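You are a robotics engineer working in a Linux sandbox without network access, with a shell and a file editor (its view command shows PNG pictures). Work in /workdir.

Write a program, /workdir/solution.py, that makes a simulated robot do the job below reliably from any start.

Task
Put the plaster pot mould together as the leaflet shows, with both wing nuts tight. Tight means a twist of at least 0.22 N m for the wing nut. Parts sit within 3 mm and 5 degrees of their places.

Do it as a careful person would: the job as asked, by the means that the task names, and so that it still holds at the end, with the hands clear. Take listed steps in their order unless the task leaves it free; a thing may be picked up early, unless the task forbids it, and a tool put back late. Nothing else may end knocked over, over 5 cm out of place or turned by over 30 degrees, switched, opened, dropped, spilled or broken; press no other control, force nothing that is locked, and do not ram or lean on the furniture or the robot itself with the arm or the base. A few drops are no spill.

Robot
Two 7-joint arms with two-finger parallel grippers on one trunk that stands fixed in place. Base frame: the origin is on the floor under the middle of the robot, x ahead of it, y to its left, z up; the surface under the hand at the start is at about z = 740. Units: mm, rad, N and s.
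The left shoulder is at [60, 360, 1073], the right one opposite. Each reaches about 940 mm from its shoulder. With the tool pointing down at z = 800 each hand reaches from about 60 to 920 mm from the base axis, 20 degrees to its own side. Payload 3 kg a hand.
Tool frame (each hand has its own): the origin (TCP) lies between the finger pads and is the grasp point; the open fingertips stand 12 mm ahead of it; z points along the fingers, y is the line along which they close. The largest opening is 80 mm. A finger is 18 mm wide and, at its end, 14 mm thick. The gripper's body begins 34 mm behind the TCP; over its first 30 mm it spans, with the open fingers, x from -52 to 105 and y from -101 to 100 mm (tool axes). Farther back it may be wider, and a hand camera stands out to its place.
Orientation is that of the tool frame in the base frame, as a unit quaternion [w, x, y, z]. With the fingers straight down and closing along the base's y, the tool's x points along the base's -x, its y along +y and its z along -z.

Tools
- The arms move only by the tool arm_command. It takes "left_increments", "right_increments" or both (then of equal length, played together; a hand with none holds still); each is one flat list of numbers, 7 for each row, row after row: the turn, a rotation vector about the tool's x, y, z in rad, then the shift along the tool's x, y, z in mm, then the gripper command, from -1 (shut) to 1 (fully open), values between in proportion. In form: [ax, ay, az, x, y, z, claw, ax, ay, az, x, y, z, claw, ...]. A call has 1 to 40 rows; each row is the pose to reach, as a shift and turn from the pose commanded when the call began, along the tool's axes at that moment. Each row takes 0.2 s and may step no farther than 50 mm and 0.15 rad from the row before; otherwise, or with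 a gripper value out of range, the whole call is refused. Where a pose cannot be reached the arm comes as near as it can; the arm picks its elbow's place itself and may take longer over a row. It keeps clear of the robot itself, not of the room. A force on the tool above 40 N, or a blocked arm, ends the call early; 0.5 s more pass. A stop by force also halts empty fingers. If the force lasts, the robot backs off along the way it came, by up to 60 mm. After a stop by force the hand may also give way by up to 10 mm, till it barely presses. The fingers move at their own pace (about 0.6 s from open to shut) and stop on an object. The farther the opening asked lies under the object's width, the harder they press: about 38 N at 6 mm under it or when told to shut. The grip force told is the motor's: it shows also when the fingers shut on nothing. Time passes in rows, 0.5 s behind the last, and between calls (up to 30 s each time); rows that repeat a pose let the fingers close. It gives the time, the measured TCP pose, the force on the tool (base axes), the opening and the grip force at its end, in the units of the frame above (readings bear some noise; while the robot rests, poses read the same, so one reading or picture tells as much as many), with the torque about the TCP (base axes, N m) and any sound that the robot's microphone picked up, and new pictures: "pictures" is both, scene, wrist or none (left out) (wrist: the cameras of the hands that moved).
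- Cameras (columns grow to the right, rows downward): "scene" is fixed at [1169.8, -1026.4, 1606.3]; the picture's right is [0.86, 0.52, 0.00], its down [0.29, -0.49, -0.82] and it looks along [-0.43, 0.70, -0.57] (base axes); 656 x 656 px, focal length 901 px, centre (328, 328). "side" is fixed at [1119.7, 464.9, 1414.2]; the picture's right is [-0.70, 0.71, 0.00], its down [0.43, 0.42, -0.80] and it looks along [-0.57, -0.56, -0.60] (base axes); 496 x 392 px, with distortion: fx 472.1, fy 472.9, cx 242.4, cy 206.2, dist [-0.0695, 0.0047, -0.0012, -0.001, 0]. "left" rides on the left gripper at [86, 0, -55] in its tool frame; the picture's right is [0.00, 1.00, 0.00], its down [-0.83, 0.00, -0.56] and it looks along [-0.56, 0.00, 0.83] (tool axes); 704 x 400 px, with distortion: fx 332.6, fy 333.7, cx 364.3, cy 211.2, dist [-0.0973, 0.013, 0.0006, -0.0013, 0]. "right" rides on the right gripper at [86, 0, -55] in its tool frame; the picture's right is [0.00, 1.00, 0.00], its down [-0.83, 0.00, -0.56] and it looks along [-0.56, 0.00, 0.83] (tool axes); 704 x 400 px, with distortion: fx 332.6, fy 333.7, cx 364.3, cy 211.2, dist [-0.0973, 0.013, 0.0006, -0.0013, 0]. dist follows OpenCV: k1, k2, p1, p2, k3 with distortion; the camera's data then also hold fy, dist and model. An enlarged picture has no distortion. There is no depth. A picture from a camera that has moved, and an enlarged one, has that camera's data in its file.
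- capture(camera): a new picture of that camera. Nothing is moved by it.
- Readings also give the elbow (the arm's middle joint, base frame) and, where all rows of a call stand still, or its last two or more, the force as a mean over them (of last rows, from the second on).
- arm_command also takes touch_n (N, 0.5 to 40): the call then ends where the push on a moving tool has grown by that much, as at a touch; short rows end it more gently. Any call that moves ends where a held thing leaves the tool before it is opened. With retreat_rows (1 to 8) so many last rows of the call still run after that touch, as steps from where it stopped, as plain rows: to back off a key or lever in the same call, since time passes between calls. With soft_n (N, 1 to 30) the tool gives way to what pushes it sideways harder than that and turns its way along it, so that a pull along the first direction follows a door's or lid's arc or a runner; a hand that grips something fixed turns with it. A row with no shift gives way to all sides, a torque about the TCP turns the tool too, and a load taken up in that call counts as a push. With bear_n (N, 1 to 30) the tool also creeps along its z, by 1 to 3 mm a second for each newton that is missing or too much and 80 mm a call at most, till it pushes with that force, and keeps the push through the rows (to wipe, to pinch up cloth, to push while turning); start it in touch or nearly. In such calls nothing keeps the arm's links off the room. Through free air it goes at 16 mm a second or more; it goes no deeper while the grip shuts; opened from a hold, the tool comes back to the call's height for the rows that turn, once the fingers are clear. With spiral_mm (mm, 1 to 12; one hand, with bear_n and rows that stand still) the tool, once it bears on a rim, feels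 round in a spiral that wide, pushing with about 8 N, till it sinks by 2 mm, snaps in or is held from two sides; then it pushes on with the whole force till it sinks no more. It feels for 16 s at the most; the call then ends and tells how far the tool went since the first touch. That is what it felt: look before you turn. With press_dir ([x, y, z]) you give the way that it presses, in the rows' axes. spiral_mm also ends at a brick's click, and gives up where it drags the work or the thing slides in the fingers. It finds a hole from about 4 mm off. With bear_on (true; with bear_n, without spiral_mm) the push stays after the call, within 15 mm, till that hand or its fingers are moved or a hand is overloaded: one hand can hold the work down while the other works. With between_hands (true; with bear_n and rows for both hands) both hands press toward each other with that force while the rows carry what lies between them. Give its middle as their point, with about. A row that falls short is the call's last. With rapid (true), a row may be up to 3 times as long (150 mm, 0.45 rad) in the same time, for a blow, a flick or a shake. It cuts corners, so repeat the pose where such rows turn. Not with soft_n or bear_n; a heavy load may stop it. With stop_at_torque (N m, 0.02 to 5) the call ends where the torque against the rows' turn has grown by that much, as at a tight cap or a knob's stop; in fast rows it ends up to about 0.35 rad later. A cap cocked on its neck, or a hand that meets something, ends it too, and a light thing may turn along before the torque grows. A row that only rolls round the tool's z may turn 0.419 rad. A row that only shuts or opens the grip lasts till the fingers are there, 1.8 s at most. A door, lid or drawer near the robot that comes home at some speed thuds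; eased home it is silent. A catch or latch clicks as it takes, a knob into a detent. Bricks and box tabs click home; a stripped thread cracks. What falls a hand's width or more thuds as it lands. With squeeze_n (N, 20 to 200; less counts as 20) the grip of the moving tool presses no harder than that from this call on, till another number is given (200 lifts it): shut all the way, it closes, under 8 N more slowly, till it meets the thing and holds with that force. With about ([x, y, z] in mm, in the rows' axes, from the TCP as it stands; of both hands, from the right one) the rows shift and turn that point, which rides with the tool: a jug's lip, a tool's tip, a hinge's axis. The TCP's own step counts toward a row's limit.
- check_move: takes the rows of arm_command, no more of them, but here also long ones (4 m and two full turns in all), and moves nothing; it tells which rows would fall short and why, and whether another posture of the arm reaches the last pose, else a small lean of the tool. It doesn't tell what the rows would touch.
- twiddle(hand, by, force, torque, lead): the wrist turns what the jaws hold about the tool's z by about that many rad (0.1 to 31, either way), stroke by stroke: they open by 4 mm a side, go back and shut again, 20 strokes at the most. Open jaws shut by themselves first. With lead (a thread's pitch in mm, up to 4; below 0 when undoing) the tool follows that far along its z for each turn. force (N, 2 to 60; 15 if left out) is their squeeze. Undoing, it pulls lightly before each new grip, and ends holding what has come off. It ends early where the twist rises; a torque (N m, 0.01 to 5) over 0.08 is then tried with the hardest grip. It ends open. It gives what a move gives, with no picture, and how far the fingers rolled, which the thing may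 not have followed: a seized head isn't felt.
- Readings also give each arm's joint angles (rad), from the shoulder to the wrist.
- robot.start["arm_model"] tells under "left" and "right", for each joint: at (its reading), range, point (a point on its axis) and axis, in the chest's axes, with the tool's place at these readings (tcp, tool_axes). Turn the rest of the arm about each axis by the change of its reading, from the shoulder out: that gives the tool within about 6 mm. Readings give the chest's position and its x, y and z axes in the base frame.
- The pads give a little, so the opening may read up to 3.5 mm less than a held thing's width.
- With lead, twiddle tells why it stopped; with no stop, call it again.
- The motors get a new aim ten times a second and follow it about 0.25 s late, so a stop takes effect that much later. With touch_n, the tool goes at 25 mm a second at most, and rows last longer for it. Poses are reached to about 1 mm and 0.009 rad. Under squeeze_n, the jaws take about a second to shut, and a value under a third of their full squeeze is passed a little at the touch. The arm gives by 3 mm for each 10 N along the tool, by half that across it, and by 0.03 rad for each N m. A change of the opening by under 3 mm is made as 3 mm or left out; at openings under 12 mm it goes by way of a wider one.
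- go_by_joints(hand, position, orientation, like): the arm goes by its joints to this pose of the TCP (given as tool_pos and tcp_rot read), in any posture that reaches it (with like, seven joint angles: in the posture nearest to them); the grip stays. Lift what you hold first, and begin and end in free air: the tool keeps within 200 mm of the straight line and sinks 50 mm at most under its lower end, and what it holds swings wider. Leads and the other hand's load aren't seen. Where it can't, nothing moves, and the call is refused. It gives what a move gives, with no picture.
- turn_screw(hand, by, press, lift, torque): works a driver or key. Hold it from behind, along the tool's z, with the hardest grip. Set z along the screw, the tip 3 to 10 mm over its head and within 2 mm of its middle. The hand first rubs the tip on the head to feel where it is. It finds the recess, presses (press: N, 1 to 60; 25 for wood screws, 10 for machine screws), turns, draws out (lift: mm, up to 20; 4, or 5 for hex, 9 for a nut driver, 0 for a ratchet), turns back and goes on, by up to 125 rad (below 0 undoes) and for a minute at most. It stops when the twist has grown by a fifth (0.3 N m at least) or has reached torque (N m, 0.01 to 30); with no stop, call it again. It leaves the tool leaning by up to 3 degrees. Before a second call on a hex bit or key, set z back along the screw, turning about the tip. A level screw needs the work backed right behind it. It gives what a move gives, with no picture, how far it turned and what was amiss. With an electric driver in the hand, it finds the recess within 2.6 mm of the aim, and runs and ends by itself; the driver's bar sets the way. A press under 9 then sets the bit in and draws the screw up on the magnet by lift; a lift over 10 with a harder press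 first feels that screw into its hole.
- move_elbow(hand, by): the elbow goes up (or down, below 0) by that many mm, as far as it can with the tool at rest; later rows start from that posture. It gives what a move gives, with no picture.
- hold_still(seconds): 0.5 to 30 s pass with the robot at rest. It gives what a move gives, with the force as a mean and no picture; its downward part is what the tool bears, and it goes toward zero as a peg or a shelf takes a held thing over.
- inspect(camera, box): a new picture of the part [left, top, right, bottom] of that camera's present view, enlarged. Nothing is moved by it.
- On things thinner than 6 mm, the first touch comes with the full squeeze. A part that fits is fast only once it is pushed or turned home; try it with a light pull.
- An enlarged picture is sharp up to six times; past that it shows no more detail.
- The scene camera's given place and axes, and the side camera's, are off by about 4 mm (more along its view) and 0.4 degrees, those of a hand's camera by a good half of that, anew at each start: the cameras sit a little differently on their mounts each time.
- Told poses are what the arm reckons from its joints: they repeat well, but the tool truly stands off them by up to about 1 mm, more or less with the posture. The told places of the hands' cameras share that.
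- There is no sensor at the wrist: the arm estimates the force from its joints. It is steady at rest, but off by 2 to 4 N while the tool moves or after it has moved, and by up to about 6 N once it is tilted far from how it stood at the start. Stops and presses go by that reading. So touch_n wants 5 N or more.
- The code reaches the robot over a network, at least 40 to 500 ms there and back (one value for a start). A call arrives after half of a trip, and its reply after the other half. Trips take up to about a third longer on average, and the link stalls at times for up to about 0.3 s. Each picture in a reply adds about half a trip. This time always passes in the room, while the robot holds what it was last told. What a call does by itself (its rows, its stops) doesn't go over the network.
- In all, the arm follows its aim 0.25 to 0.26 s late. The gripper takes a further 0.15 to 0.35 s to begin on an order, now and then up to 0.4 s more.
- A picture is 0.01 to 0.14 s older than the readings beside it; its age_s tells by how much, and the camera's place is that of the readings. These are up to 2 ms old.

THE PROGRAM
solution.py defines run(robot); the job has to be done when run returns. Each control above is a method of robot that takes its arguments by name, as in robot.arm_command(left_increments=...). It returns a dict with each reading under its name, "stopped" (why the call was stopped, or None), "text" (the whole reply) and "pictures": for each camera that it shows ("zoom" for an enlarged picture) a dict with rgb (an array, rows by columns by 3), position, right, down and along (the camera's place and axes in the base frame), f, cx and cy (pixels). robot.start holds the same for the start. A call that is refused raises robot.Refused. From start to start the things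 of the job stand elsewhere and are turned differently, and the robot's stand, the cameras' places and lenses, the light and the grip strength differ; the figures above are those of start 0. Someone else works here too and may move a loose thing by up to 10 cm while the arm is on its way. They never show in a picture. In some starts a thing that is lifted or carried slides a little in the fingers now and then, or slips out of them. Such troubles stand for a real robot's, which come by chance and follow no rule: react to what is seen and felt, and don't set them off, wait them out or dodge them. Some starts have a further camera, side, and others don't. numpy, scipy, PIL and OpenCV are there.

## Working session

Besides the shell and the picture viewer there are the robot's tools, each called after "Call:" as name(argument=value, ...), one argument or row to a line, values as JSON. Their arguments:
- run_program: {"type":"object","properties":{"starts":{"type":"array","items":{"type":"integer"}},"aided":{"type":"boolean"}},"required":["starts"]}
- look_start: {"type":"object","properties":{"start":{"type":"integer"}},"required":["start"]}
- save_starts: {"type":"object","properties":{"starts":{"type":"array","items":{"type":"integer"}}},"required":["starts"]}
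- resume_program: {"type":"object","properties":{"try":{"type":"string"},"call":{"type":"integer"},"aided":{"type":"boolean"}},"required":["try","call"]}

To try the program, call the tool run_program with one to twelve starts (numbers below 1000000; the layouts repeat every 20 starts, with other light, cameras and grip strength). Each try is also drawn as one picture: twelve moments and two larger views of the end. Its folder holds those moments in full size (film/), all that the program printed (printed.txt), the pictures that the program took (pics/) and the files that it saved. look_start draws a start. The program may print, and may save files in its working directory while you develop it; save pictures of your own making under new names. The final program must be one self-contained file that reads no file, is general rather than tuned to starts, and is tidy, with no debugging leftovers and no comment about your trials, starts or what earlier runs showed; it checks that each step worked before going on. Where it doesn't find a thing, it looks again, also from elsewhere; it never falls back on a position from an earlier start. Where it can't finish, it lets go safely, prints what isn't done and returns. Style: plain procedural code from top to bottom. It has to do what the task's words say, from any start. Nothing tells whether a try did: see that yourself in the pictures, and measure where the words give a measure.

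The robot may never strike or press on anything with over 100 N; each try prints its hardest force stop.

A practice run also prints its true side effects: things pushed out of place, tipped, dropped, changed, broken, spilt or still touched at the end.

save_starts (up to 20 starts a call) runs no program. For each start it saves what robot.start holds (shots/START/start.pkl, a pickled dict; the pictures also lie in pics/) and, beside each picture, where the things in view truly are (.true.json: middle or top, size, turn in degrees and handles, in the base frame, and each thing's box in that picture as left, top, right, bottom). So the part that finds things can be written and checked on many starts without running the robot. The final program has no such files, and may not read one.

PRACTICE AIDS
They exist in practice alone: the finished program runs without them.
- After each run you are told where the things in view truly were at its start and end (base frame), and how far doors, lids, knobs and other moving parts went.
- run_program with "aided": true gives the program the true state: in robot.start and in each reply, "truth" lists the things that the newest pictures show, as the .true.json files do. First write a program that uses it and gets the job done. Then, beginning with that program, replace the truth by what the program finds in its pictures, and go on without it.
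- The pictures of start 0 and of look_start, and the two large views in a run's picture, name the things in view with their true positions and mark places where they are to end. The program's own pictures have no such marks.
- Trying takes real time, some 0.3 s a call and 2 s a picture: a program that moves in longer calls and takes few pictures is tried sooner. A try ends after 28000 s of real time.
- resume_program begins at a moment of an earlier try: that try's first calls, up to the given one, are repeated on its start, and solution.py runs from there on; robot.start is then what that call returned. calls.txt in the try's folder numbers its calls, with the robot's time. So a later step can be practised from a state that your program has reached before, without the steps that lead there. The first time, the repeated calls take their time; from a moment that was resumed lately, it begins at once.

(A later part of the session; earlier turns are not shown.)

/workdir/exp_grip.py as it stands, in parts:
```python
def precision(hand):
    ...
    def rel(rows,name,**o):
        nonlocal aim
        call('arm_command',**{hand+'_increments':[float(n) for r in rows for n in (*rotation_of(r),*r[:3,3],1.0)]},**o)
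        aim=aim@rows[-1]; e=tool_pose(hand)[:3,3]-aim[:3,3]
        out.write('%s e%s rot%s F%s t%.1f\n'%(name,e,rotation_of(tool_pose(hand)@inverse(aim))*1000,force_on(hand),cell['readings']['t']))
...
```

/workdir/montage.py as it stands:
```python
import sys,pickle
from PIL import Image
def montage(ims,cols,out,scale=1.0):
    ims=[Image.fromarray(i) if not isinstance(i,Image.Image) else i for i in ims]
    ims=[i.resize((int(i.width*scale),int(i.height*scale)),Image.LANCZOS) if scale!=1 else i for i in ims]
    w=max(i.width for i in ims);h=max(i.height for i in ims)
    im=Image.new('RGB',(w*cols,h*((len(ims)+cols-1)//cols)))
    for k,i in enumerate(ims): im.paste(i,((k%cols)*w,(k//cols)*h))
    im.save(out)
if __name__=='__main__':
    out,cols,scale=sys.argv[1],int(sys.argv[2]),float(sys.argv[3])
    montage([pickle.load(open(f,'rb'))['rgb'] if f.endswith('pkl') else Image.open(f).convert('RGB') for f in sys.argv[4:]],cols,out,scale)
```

View /workdir/tmp/m.png

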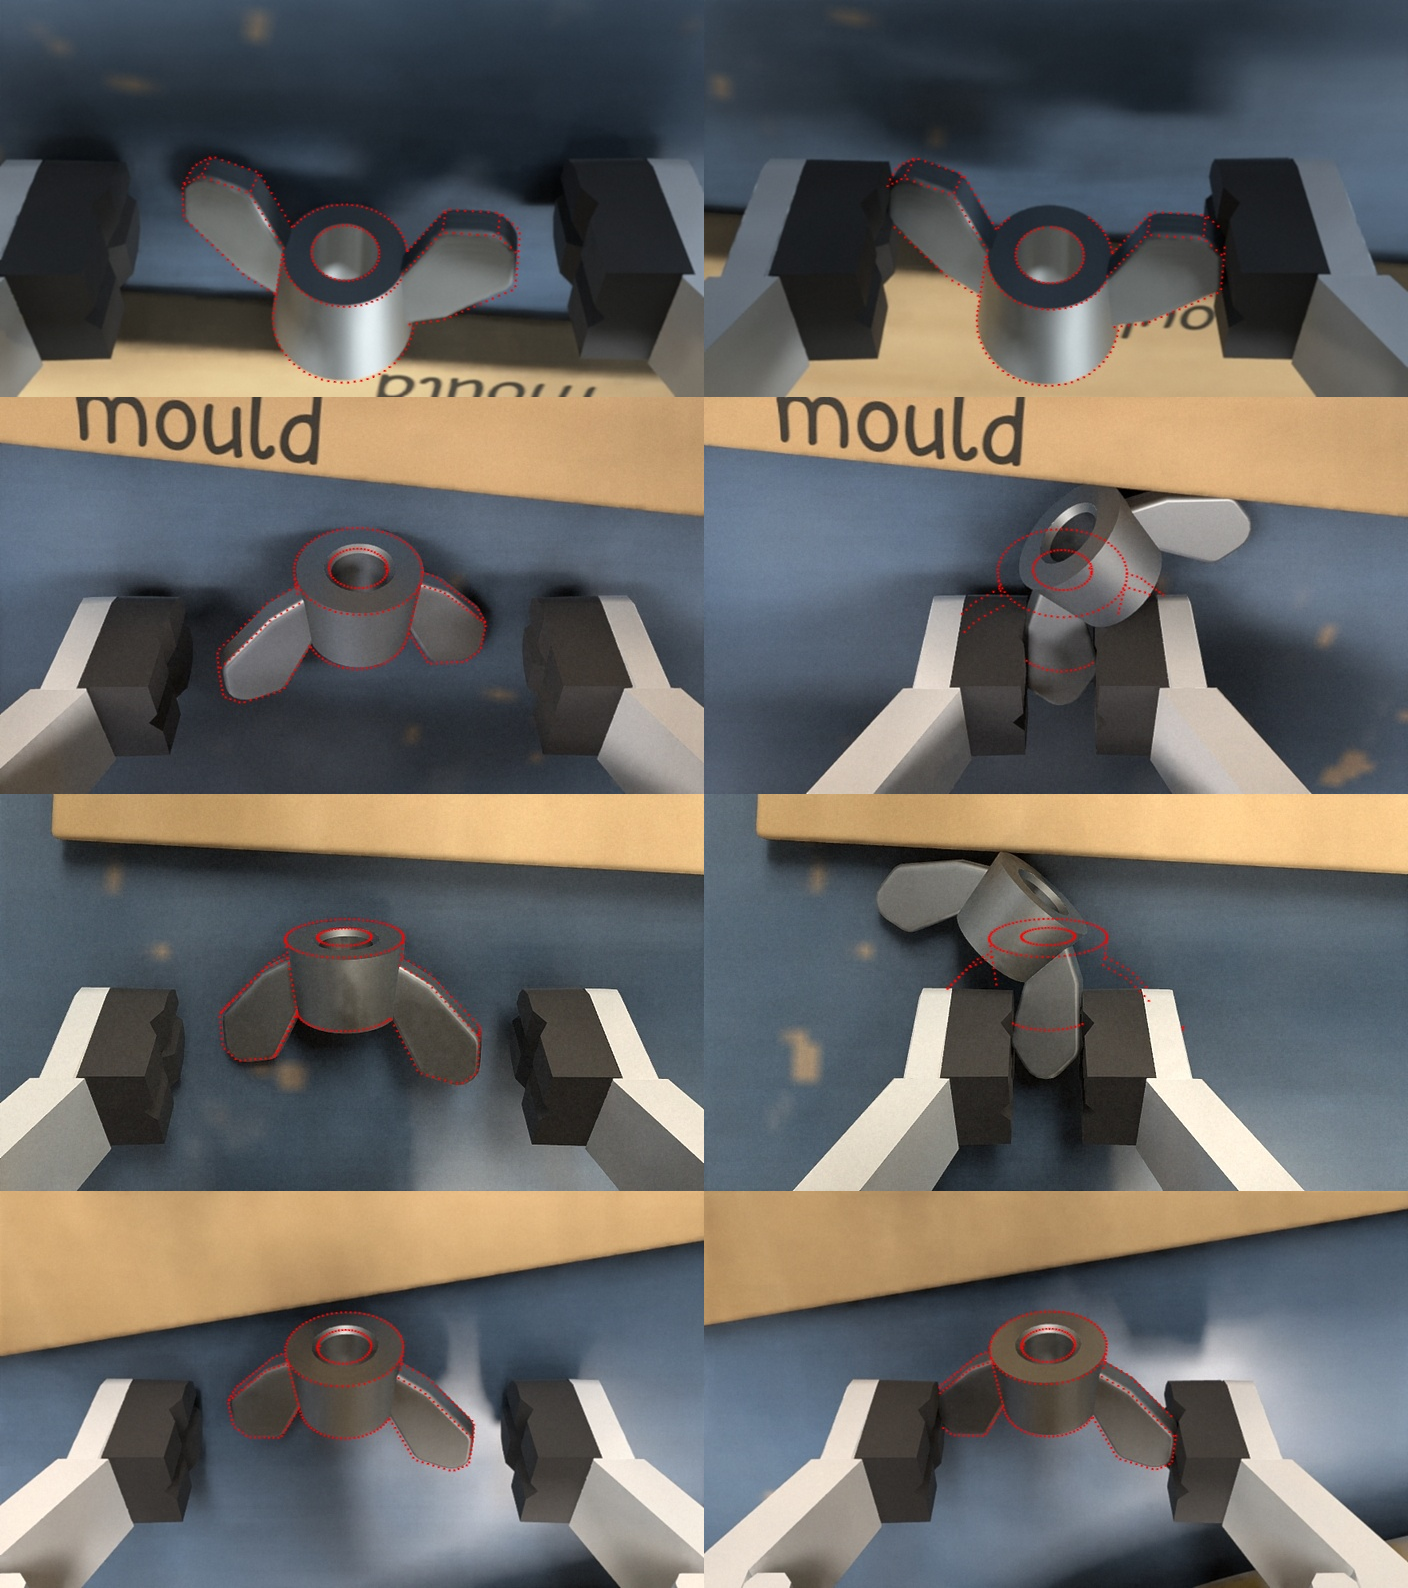

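```bash
cd /workdir && grep -v "survey\|calibrate" runs/024_start8/log.txt | sed 's/ all \[.*//' | cut -c1-140 | grep "sits\|close base\|>>>\|touch\|regrip\|spiral\|plan" | head -40; ls runs/024_start8/*.jpg | wc -l
```

```text
15 t77 close base [741.24 43.75 739.8 ] yaw 19.2 lean 0.1 merit inf shown 0.79
17 t105 close base [701.66 30.73 739.12] yaw 20.0 lean 0.1 merit inf shown 0.64
20 t112 plan l w58 g[29. 0. 21.] pitch 8>8 roll -0.7>1.6 FINAL [702. 31. 759.] lean 0
27 t140 touch p [674. 20.4 781. ] F [-0.1 0. 4.7] Tz 0.12 gap 58.0 off [ 0.99 -0.18 -0.14]
30 t154 sits foot [701.46 30.6 759.51] yaw -160.1 lean 0.1 off [ 0.02 0.12 -0.04] share 0.06
33 t163 plan l w12 g[ 0. 0. 27.] pitch 1>-0 roll 0.1>1.4 FINAL [679. 23. 770.] lean 0
40 t185 touch p [678.1 22.6 797.1] F [-0.4 1.1 3.3] Tz -0.06 gap 10.8 off [ 0.56 0.22 -1.3 ]
43 t194 sits pin [678.09 22.94 769.17] yaw -175.5 lean 0.8 off [ 0.36 -0.22 -0.52] share 0.31
46 t202 plan l w12 g[ 1. 0. 27.] pitch 7>7 roll -1.7>-1.5 FINAL [724. 39. 769.] lean 0
53 t222 touch p [723.1 38.4 798.1] F [1. 1.7 3.4] Tz -0.07 gap 10.8 off [-0.36 -1.02 -0.41]
56 t232 sits pin [723.49 38.78 769.64] yaw -159.9 lean 0.4 off [-0.03 0.17 -0.49] share 0.24
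59 t250 plan r w29 g[-1. 14. 38.] pitch -8>-7 roll -0.4>1.0 FINAL [701. 31. 782.] lean 0
66 t273 touch p [694.8 45. 821.3] F [ 0.7 -0.3 4.7] Tz 0.01 gap 28.8 off [ 0.71 0.3 -0.39]
69 t282 sits side [700.67 31.62 781.39] yaw 20.3 lean 0.1 off [-0.23 0.46 -0.2 ] share 0.23
72 t295 plan l w14 g[24. 22. 44.] pitch 0>0 roll -0.7>1.7 FINAL [701. 31. 782.] lean 0
79 t316 touch p [686.3 1.4 826.4] F [1.2 0.7 2.9] Tz -0.04 gap 13.3 off [ 0.54 -0.11 -0.43]
82 t330 sits side [701.47 30.93 781.51] yaw -159.8 lean 0.2 off [-0.05 0.15 0.02] share 0.07
85 t342 plan r w58 g[15. 0. 14.] pitch 0>0 roll -0.5>1.0 FINAL [701. 31. 827.] lean 0
92 t368 touch p [686.8 26.8 843. ] F [ 0. -1.1 7.2] Tz 0.12 gap 57.6 off [ 0.38 0.05 -0.5 ]
95 t378 sits plate [701.06 32.04 827.37] yaw -159.6 lean 0.0 off [-0.04 -0.29 -0.28] share 0.18
98 t385 plan r w19 g[ 0. 0. 15.] pitch 0>-0 roll -0.3>1.3 FINAL [626. 4. 847.] lean 0
>>> Trying again: the nut is no longer where it was.
101 t398 close base [701.12 31.48 739.71] yaw 20.0 lean 0.1 merit inf shown 0.77
105 t426 plan r w19 g[ 0. 0. 15.] pitch 0>-0 roll -0.1>1.3 FINAL [626. 4. 847.] lean 0
112 t454 touch p [624.6 3.7 862. ] F [2.5 0.1 1.7] Tz 0.04 gap 16.9 off [-0.67 -0.45 0.78]
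123 t494 regrip p [622.6 4.6 859.6] F [-2.7 0.2 1.3] Tz -0.03 gap 27.0
>>> Trying again: the fingers missed the wing nut.
125 t507 close base [708.23 26.59 739.85] yaw 22.3 lean 0.0 merit inf shown 0.71
>>> Trying again: a wing nut isn't to be seen on its stud.
129 t518 close base [708.47 26.81 739.53] yaw 22.3 lean 0.1 merit inf shown 0.76
>>> Stopped, because the nut is nowhere to be seen. Not done: nut, nut, tightening.
101
```

```bash
cd /workdir && R=runs/024_start8; python3 montage.py tmp/m.png 3 0.72 $R/n080_0_side.jpg $R/n080_1_side.jpg $R/n093_0_plate.jpg $R/n093_1_plate.jpg $R/n101_0_base.jpg $R/n101_1_base.jpg $R/n125_0_base.jpg $R/n125_1_base.jpg $R/n129_0_base.jpg; awk '{t=substr($2,2)+0} t>440 && t<500' $R/trace.txt | sed 's/arm_command //; s/  */ /g; s/q\[[^]]*\]//' | cut -c1-190
```

```text
249 t445.3 right n23 p[623.5 4.6 896.2]  F[1.1 0.3 1.3] T[0.05 0.23 0.03] gap17.3 
251 t447.3 right n4 p[625.5 3.6 868.7]  F[3.4 0.9 1.6] T[-0.05 0.54 0.02] gap17.3 
252 t448.3 right n2 p[626.2 4.2 869.6]  F[1.9 0.6 1.4] T[-0.06 0.4 0. ] gap17.3 
253 t449.3 right n2 p[625.6 5. 869.6]  F[ 1.6 -0.1 -0.4] T[0.06 0.3 0.05] gap17.3 
255 t450.5 right n2 p[624.9 4.3 864.1]  F[0.6 1.4 0.7] T[-0.03 0.25 0.02] gap17.3 
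256 t451.4 right n2 p[624.9 3.9 864. ]  F[1.1 0.9 0.3] T[0.04 0.26 0.13] gap16.9 
257 t452.8 right n4 {'touch_n': 7.0} p[624.6 3.7 862. ]  F[2.1 0. 2. ] T[0.1 0.4 0.04] gap16.9 stopped in row 4 (right hand): the force on the tool changed by as much as was asked; the comma
258 t453.9 right n3 {'touch_n': 7.0} p[624.6 3.7 862. ]  F[2.5 0.1 1.7] T[0.12 0.42 0.04] gap16.9 stopped in row 3 (right hand): the force on the tool changed by as much as was asked; the co
259 t459.2 right n24 {'bear_n': 4} p[625.7 3.6 861.9]  F[3.1 1.3 4.8] T[0.11 0.38 0.06] gap16.6 
261 t464.8 right n14 p[624.9 4.5 859.8]  F[3.1 0.3 1.7] T[0.2 0.23 0.02] gap17.3 
262 t467.5 right n8 {'bear_n': 4} p[625.8 2.9 859.2]  F[ 3.3 -0.8 1.9] T[-0.08 0.28 0.08] gap17.3 
264 t472.5 right n13 p[624.4 5.7 859.2]  F[2.2 0. 1.3] T[0.14 0.42 0.09] gap17.3 
265 t475.2 right n8 {'bear_n': 4} p[625.9 2.3 858.8]  F[ 1.2 -5.8 5.6] T[0.05 0.35 0.07] gap17.3 
267 t480.0 right n13 p[622.9 7.3 857.6]  F[ 2.1 -0.6 1.5] T[ 0.24 0.38 -0.03] gap17.6 
268 t482.2 right n8 p[621.1 6.8 856.8]  F[-4.1 -2.6 1.9] T[0.18 0.12 0.08] gap17.6 
269 t487.4 right n13 p[624.7 4.4 859.2]  F[-2.2 -2.2 1.1] T[0.12 0.4 0.15] gap15.8 
270 t489.6 right n8 p[627.1 4.9 858.8]  F[3.8 1.6 0.4] T[0.17 0.12 0. ] gap15.8 
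271 t494.1 right n13 p[622.6 4.6 859.6]  F[-2.7 0.2 1.3] T[ 0.36 0.04 -0.03] gap27.0 
272 t496.3 right n2 p[622.4 4.9 859.9]  F[2.2 0.6 1.7] T[0.02 0.38 0.05] gap55.8 
273 t497.7 right n4 p[624.2 3.7 888.6]  F[0.6 0. 0.8] T[0.1 0.2 0.01] gap55.8 
```

View /workdir/tmp/m.png

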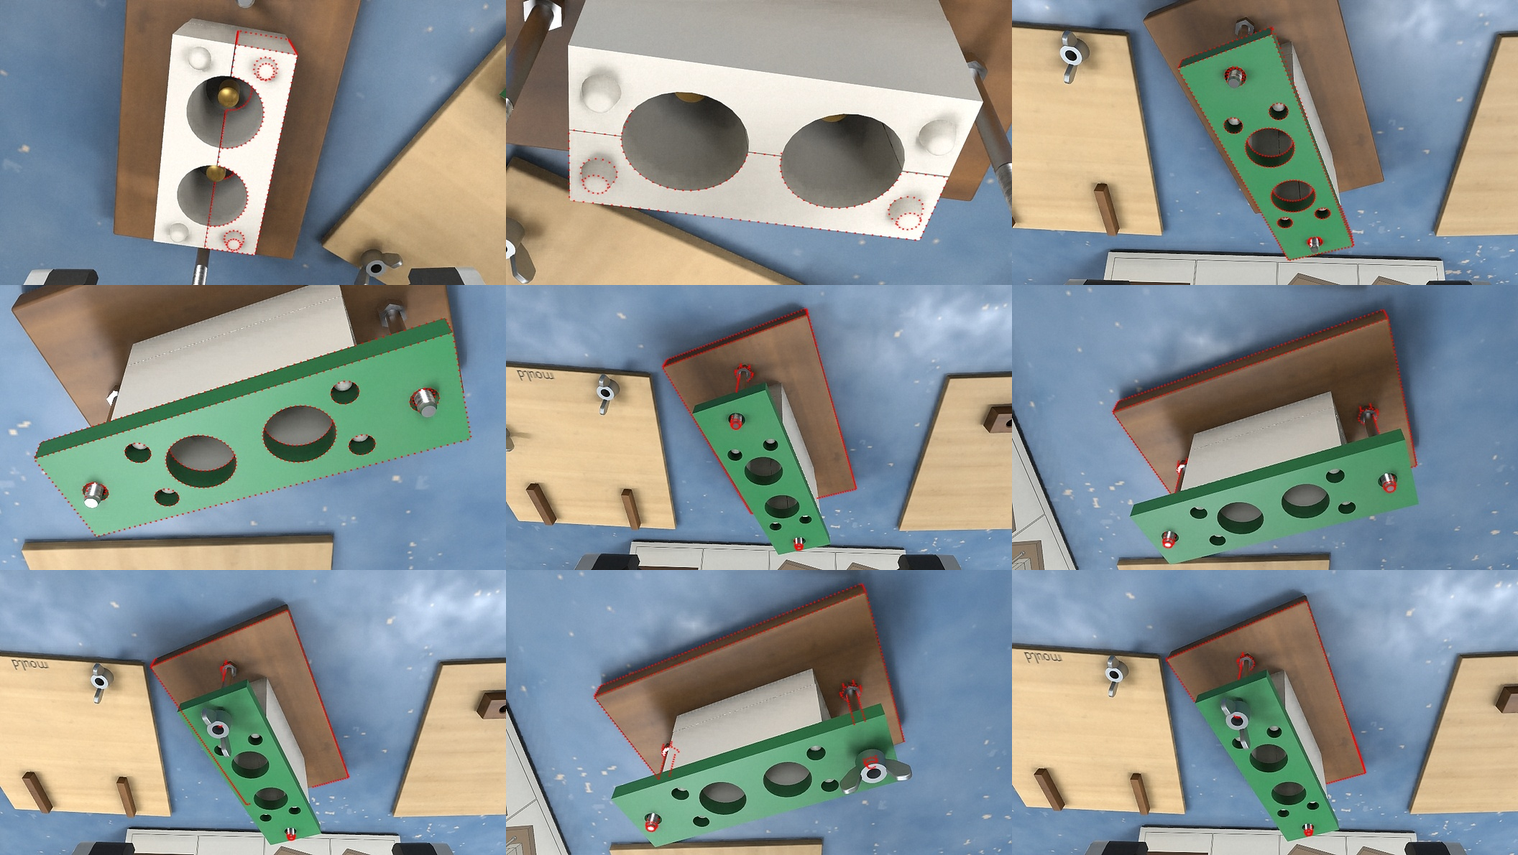

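```bash
cd /workdir && ls runs/024_start8 | grep -v "^n[0-9]\|state"; ls runs/024_start8/film; ls runs/024_start8/pics | tail -5; grep -l . runs/024_start8/*.txt; grep -h ">>>" runs/024_start5/log.txt; head -c 600 runs/024_start8/calls.txt
```

```text
calls.txt
film
film.png
log.txt
pics
printed.txt
solution.py
trace.txt
00_0s.png
01_24s.png
02_82s.png
03_108s.png
04_138s.png
05_177s.png
06_208s.png
07_265s.png
08_335s.png
09_415s.png
10_518s.png
11_641s.png
391_zoom.png
393_zoom.json
393_zoom.png
395_zoom.json
395_zoom.png
runs/024_start8/calls.txt
runs/024_start8/log.txt
runs/024_start8/printed.txt
runs/024_start8/trace.txt
>>> Trying again: the pin slipped out of the fingers.
>>> Trying again: the nut slipped out of the fingers.
>>> Trying again: a wing nut isn't to be seen on its stud.
>>> The mould is put together and both wing nuts are tight.
1 2.8 s arm_command
2 5.6 s arm_command
3 5.7 s inspect
4 5.8 s inspect
5 8.2 s arm_command
6 8.2 s inspect
7 10.5 s arm_command
8 10.5 s inspect
9 12.6 s arm_command
10 12.6 s inspect
11 15.7 s arm_command
12 15.7 s inspect
13 17.7 s arm_command
14 17.8 s inspect
15 20.1 s arm_command
16 20.1 s inspect
17 23.6 s arm_command
18 26.0 s arm_command
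19 26.1 s inspect
20 26.1 s inspect
21 28.6 s arm_command
22 28.7 s inspect
23 30.9 s arm_command
24 31.0 s inspect
25 33.0 s arm_command
26 33.1 s inspect
27 36.1 s arm_command
28 36.2 s inspect
29 38.2 s arm_command
30 38.2 s inspect
31 40.5 s arm_c
```

View /workdir/runs/024_start8/film.png

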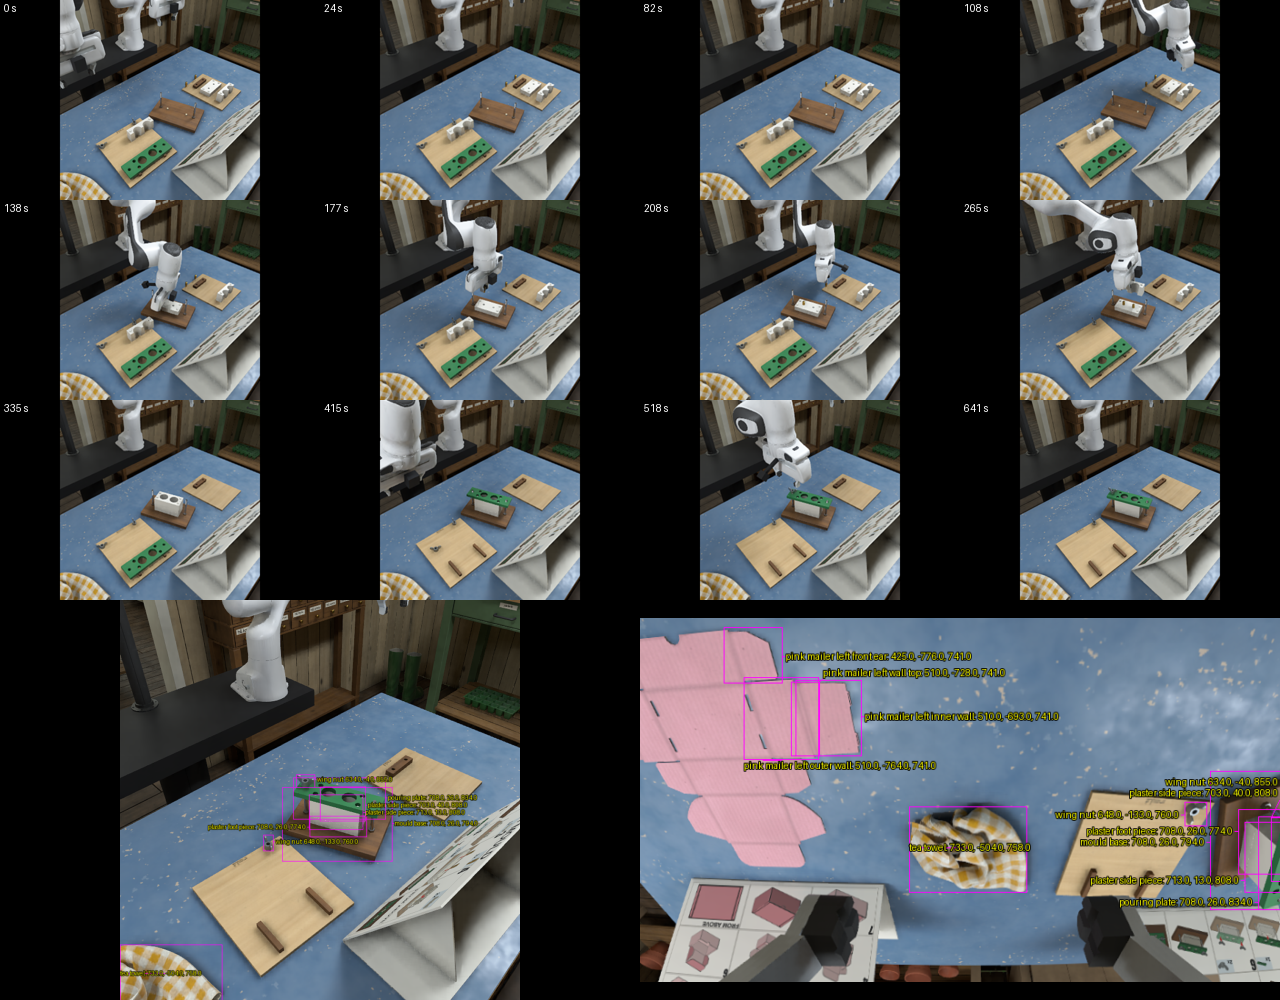

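```bash
cd /workdir
cp -r src old/src_ctx7; cat t_plan.py offl.py t_m.py t_det.py; ls surveys | head -50 | tr '\n' ' '
```

```text
exec(open('/workdir/offl.py').read())
within_reach=lambda h,t:True
cell['busy']=None
for n in map(int,sys.argv[1:]):
    F,cl=pickle.load(open('surveys/found%d.pkl'%n,'rb')); cell.update(things=F,clutter=cl.astype(np.float32),grips=cell.get('grips',{})); base=[t for t in F if t['kind']=='base'][0]; print('== start',n)
    for t in F:
        if t['kind'] not in PLACES: t['pose']=shift(Z*(TABLE-t['pose'][2,3]))@t['pose']
    if n in(8,10,18): base['pose']=shift(-40*base['pose'][:3,0]*np.sign(base['pose'][0,0]))@base['pose']
    B=base['pose']
    for kind,places in PLACES.items():
        free=list(places)
        for th in [t for t in cell['things'] if t['kind']==kind]:
            pts=carry(th['pose'],MODELS[kind]['skin']); th['pose']=shift(-Z*np.clip(gaps_under(pts,height_maps(th),(0,))[0],-2.5,2.5))@th['pose']
            for leg in range(4):
                goals=[g for p in free for g in (spins_of(shift(Z*7.5)@B@p,24) if kind=='nut' else likenesses(kind,B@p))]
                t0=time.time(); m=plan_move(th,goals)
                if not m: print(kind,'NO PLAN',th['pose'][:3,3],np.degrees(lean_of(th['pose']))); break
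                m['cost']=0; dt=time.time()-t0; d=xdesc(m)
                if dt>4 or not m['final'] or leg or abs((m['start']@m['grip'])[2,2])<.85 or abs((m['end']@m['grip'])[2,2])<.85: print(kind,'%.1fs'%dt,d)
                th['pose']=m['end']; cell['busy']=m['hand']
                if kind=='nut' and lean_of(m['end'])<.6 and not m['final']: th['pose']=standing(kind,0*X,[*middle_of(th)[:2],carry(th['pose'],MODELS[kind]['corners'])[:,2].min()],yaw_of(m['end']))
                if m['final']:
                    free.pop(int(np.argmin([np.linalg.norm(carry(B@p,MODELS[kind]['centre'])-carry(m['end'],MODELS[kind]['centre'])) for p in free]))); break
            else: print(kind,'LOOP')
"""offline helpers: load library, build things from truth"""
import glob,json,pickle,time,sys
src=''.join(open(f).read() for f in sorted(glob.glob('/workdir/src/*.py')))
exec(src); exec(open('/workdir/exp_common.py').read())
def load_truth(n):
    out={}
    for f in glob.glob(f'/workdir/shots/{n}/pics/*.true.json'):
        t=json.load(open(f)); t=t if isinstance(t,list) else t.get('things',t)
        for x in t: out[(x['name'],tuple(x['centre']))]=x
    return list(out.values())
def revive(p):
    v={**p,**{k:x for k,x in make_view({'rgb':p['rgb'],'f':0,'cx':0,'cy':0},None).items() if k in('smooth','tint')}}; v['blinds']=[(FINGER,b) for b in p['blinds']]; return v
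def loadview(f): return revive(pickle.load(open(f,'rb')))
def load_survey(n):
    d=pickle.load(open(f'/workdir/surveys/{n}.pkl','rb')); cell['mount']=d['mount']
    return [revive(p) for p in d['views']],d['truth'],d['fixed']
exec(open('/workdir/offl.py').read())
import glob
def load_state(f):
    st=pickle.load(open(f,'rb')); cell.update(st); cell.update(grips={},moulds={},clutter=st['clutter'].astype(np.float32)); cell['base']=things_of('base')[0]
note=lambda *a,**k: _print(a[0],a[1]['pose'][:3,3],np.degrees(yaw_of(a[1]['pose'])),k,xsave('tmp/m%d'%K,a[2][0],[(a[1]['model'],a[1]['pose'])],a[1]['others']) or '')
if __name__=='__main__':
    load_state('runs/023_start9/state074.pkl'); v=loadview('runs/023_start9/n082_0_side.pkl'); s=[t for t in things_of('side') if 'place' not in t][0]; s['pose']=v['pose']
    K=0; t=time.time(); refit_mould([v]); _print(time.time()-t); t=time.time(); refit_mould([v]); _print(time.time()-t)
    load_state('runs/023_start4/state164.pkl')
    for K,n in enumerate((165,185,193),1):
        v=loadview('runs/023_start4/n%d_0_nut.pkl'%n); t=time.time(); refit_mould([v]); _print(time.time()-t)
exec(open('/workdir/offl.py').read())
ORDER=['rail board','block board','base','plate','leaflet','foot','side','side','clutter','pin','pin','nut','nut']
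for n in map(int,sys.argv[1:]):
    vs,truth,_=load_survey(n); xthings(truth); T=cell['things']; cell['things']=known=[]; cell['clutter'][:]=TABLE
    cell['tint']={h:table_tint([v for v in vs if v['hand']==h]) for h in HANDS}; t0=time.time(); s=''
    for k in ORDER:
        if k=='clutter': map_clutter(vs); continue
        c=search(k,vs,known,tries=8 if k in PLACES else 4); sc,p=c[0]
        m=carry(p,MODELS[k]['centre']); t=min([t for t in T if t['kind']==k],key=lambda t:np.linalg.norm(middle_of(t)-m)); d=np.linalg.norm(middle_of(t)-m)
        ang=lambda p,P:np.degrees(min(np.linalg.norm(rotation_of(inverse(p)@q)) for q in spins_of(P,SPINS[k])))
        a=ang(p,t['pose']); alt=[x for x,q in c if ang(q,p)>35 or np.linalg.norm(q[:3,3]-p[:3,3])>20]
        s+=' %s %.2f(%.2f)'%(k[:2],sc,alt[0] if alt else 0)+('' if d<3.5 and a<14 else '[%.0f/%.0f L%.0f]'%(d,a,np.degrees(lean_of(p))))
        if k!='leaflet' or sc>0: known.append({'kind':k,'pose':p})
    print(n,'%.0fs'%(time.time()-t0),s,flush=True)
    cv2.imwrite('tmp/map%d.png'%n,((heights_of(known)-TABLE).clip(0,120)**.5*23).astype(np.uint8)[100:950])
    pickle.dump(([{'kind':t['kind'],'pose':t['pose']} for t in known],cell['clutter'].astype(np.float16)),open('surveys/found%d.pkl'%n,'wb'))
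0.pkl 1.pkl 10.pkl 11.pkl 12.pkl 13.pkl 14.pkl 15.pkl 16.pkl 17.pkl 18.pkl 19.pkl 2.pkl 3.pkl 4.pkl 5.pkl 6.pkl 7.pkl 8.pkl 9.pkl found0.pkl found1.pkl found10.pkl found11.pkl found12.pkl found13.pkl found14.pkl found15.pkl found16.pkl found17.pkl found18.pkl found19.pkl found2.pkl found3.pkl found4.pkl found5.pkl found6.pkl found7.pkl found8.pkl found9.pkl 
```

```bash
cd /workdir; ls; wc -l src/*.py; cat build.sh
```

```text
__pycache__
build.sh
devlib.py
dimfit.py
exp1.py
exp2.py
exp3.py
exp4.py
exp5.py
exp6.py
exp7.py
exp_common.py
exp_grip.py
gridview.py
montage.py
offl.py
old
padfit.py
pics
runs
shots
solution.py
src
start0
surveys
t_b2.py
t_base.py
t_c.py
t_col.py
t_d2.py
t_d3.py
t_det.py
t_m.py
t_p2.py
t_p3.py
t_plan.py
t_post.py
t_post2.py
tmp
  210 src/10_geometry.py
   81 src/15_models.py
  128 src/20_vision.py
  163 src/30_robot.py
  182 src/35_map.py
  175 src/37_search.py
  151 src/40_plan.py
  126 src/50_moves.py
  101 src/55_survey.py
  132 src/58_handling.py
  125 src/60_nuts.py
  157 src/90_main.py
 1731 total
#!/bin/bash
# build.sh            -> full program;  build.sh exp.py -> library + experiment (later defs override)
cd /workdir; cat src/*.py "$@" > solution.py; python3 -c "import ast;ast.parse(open('solution.py').read())"
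```

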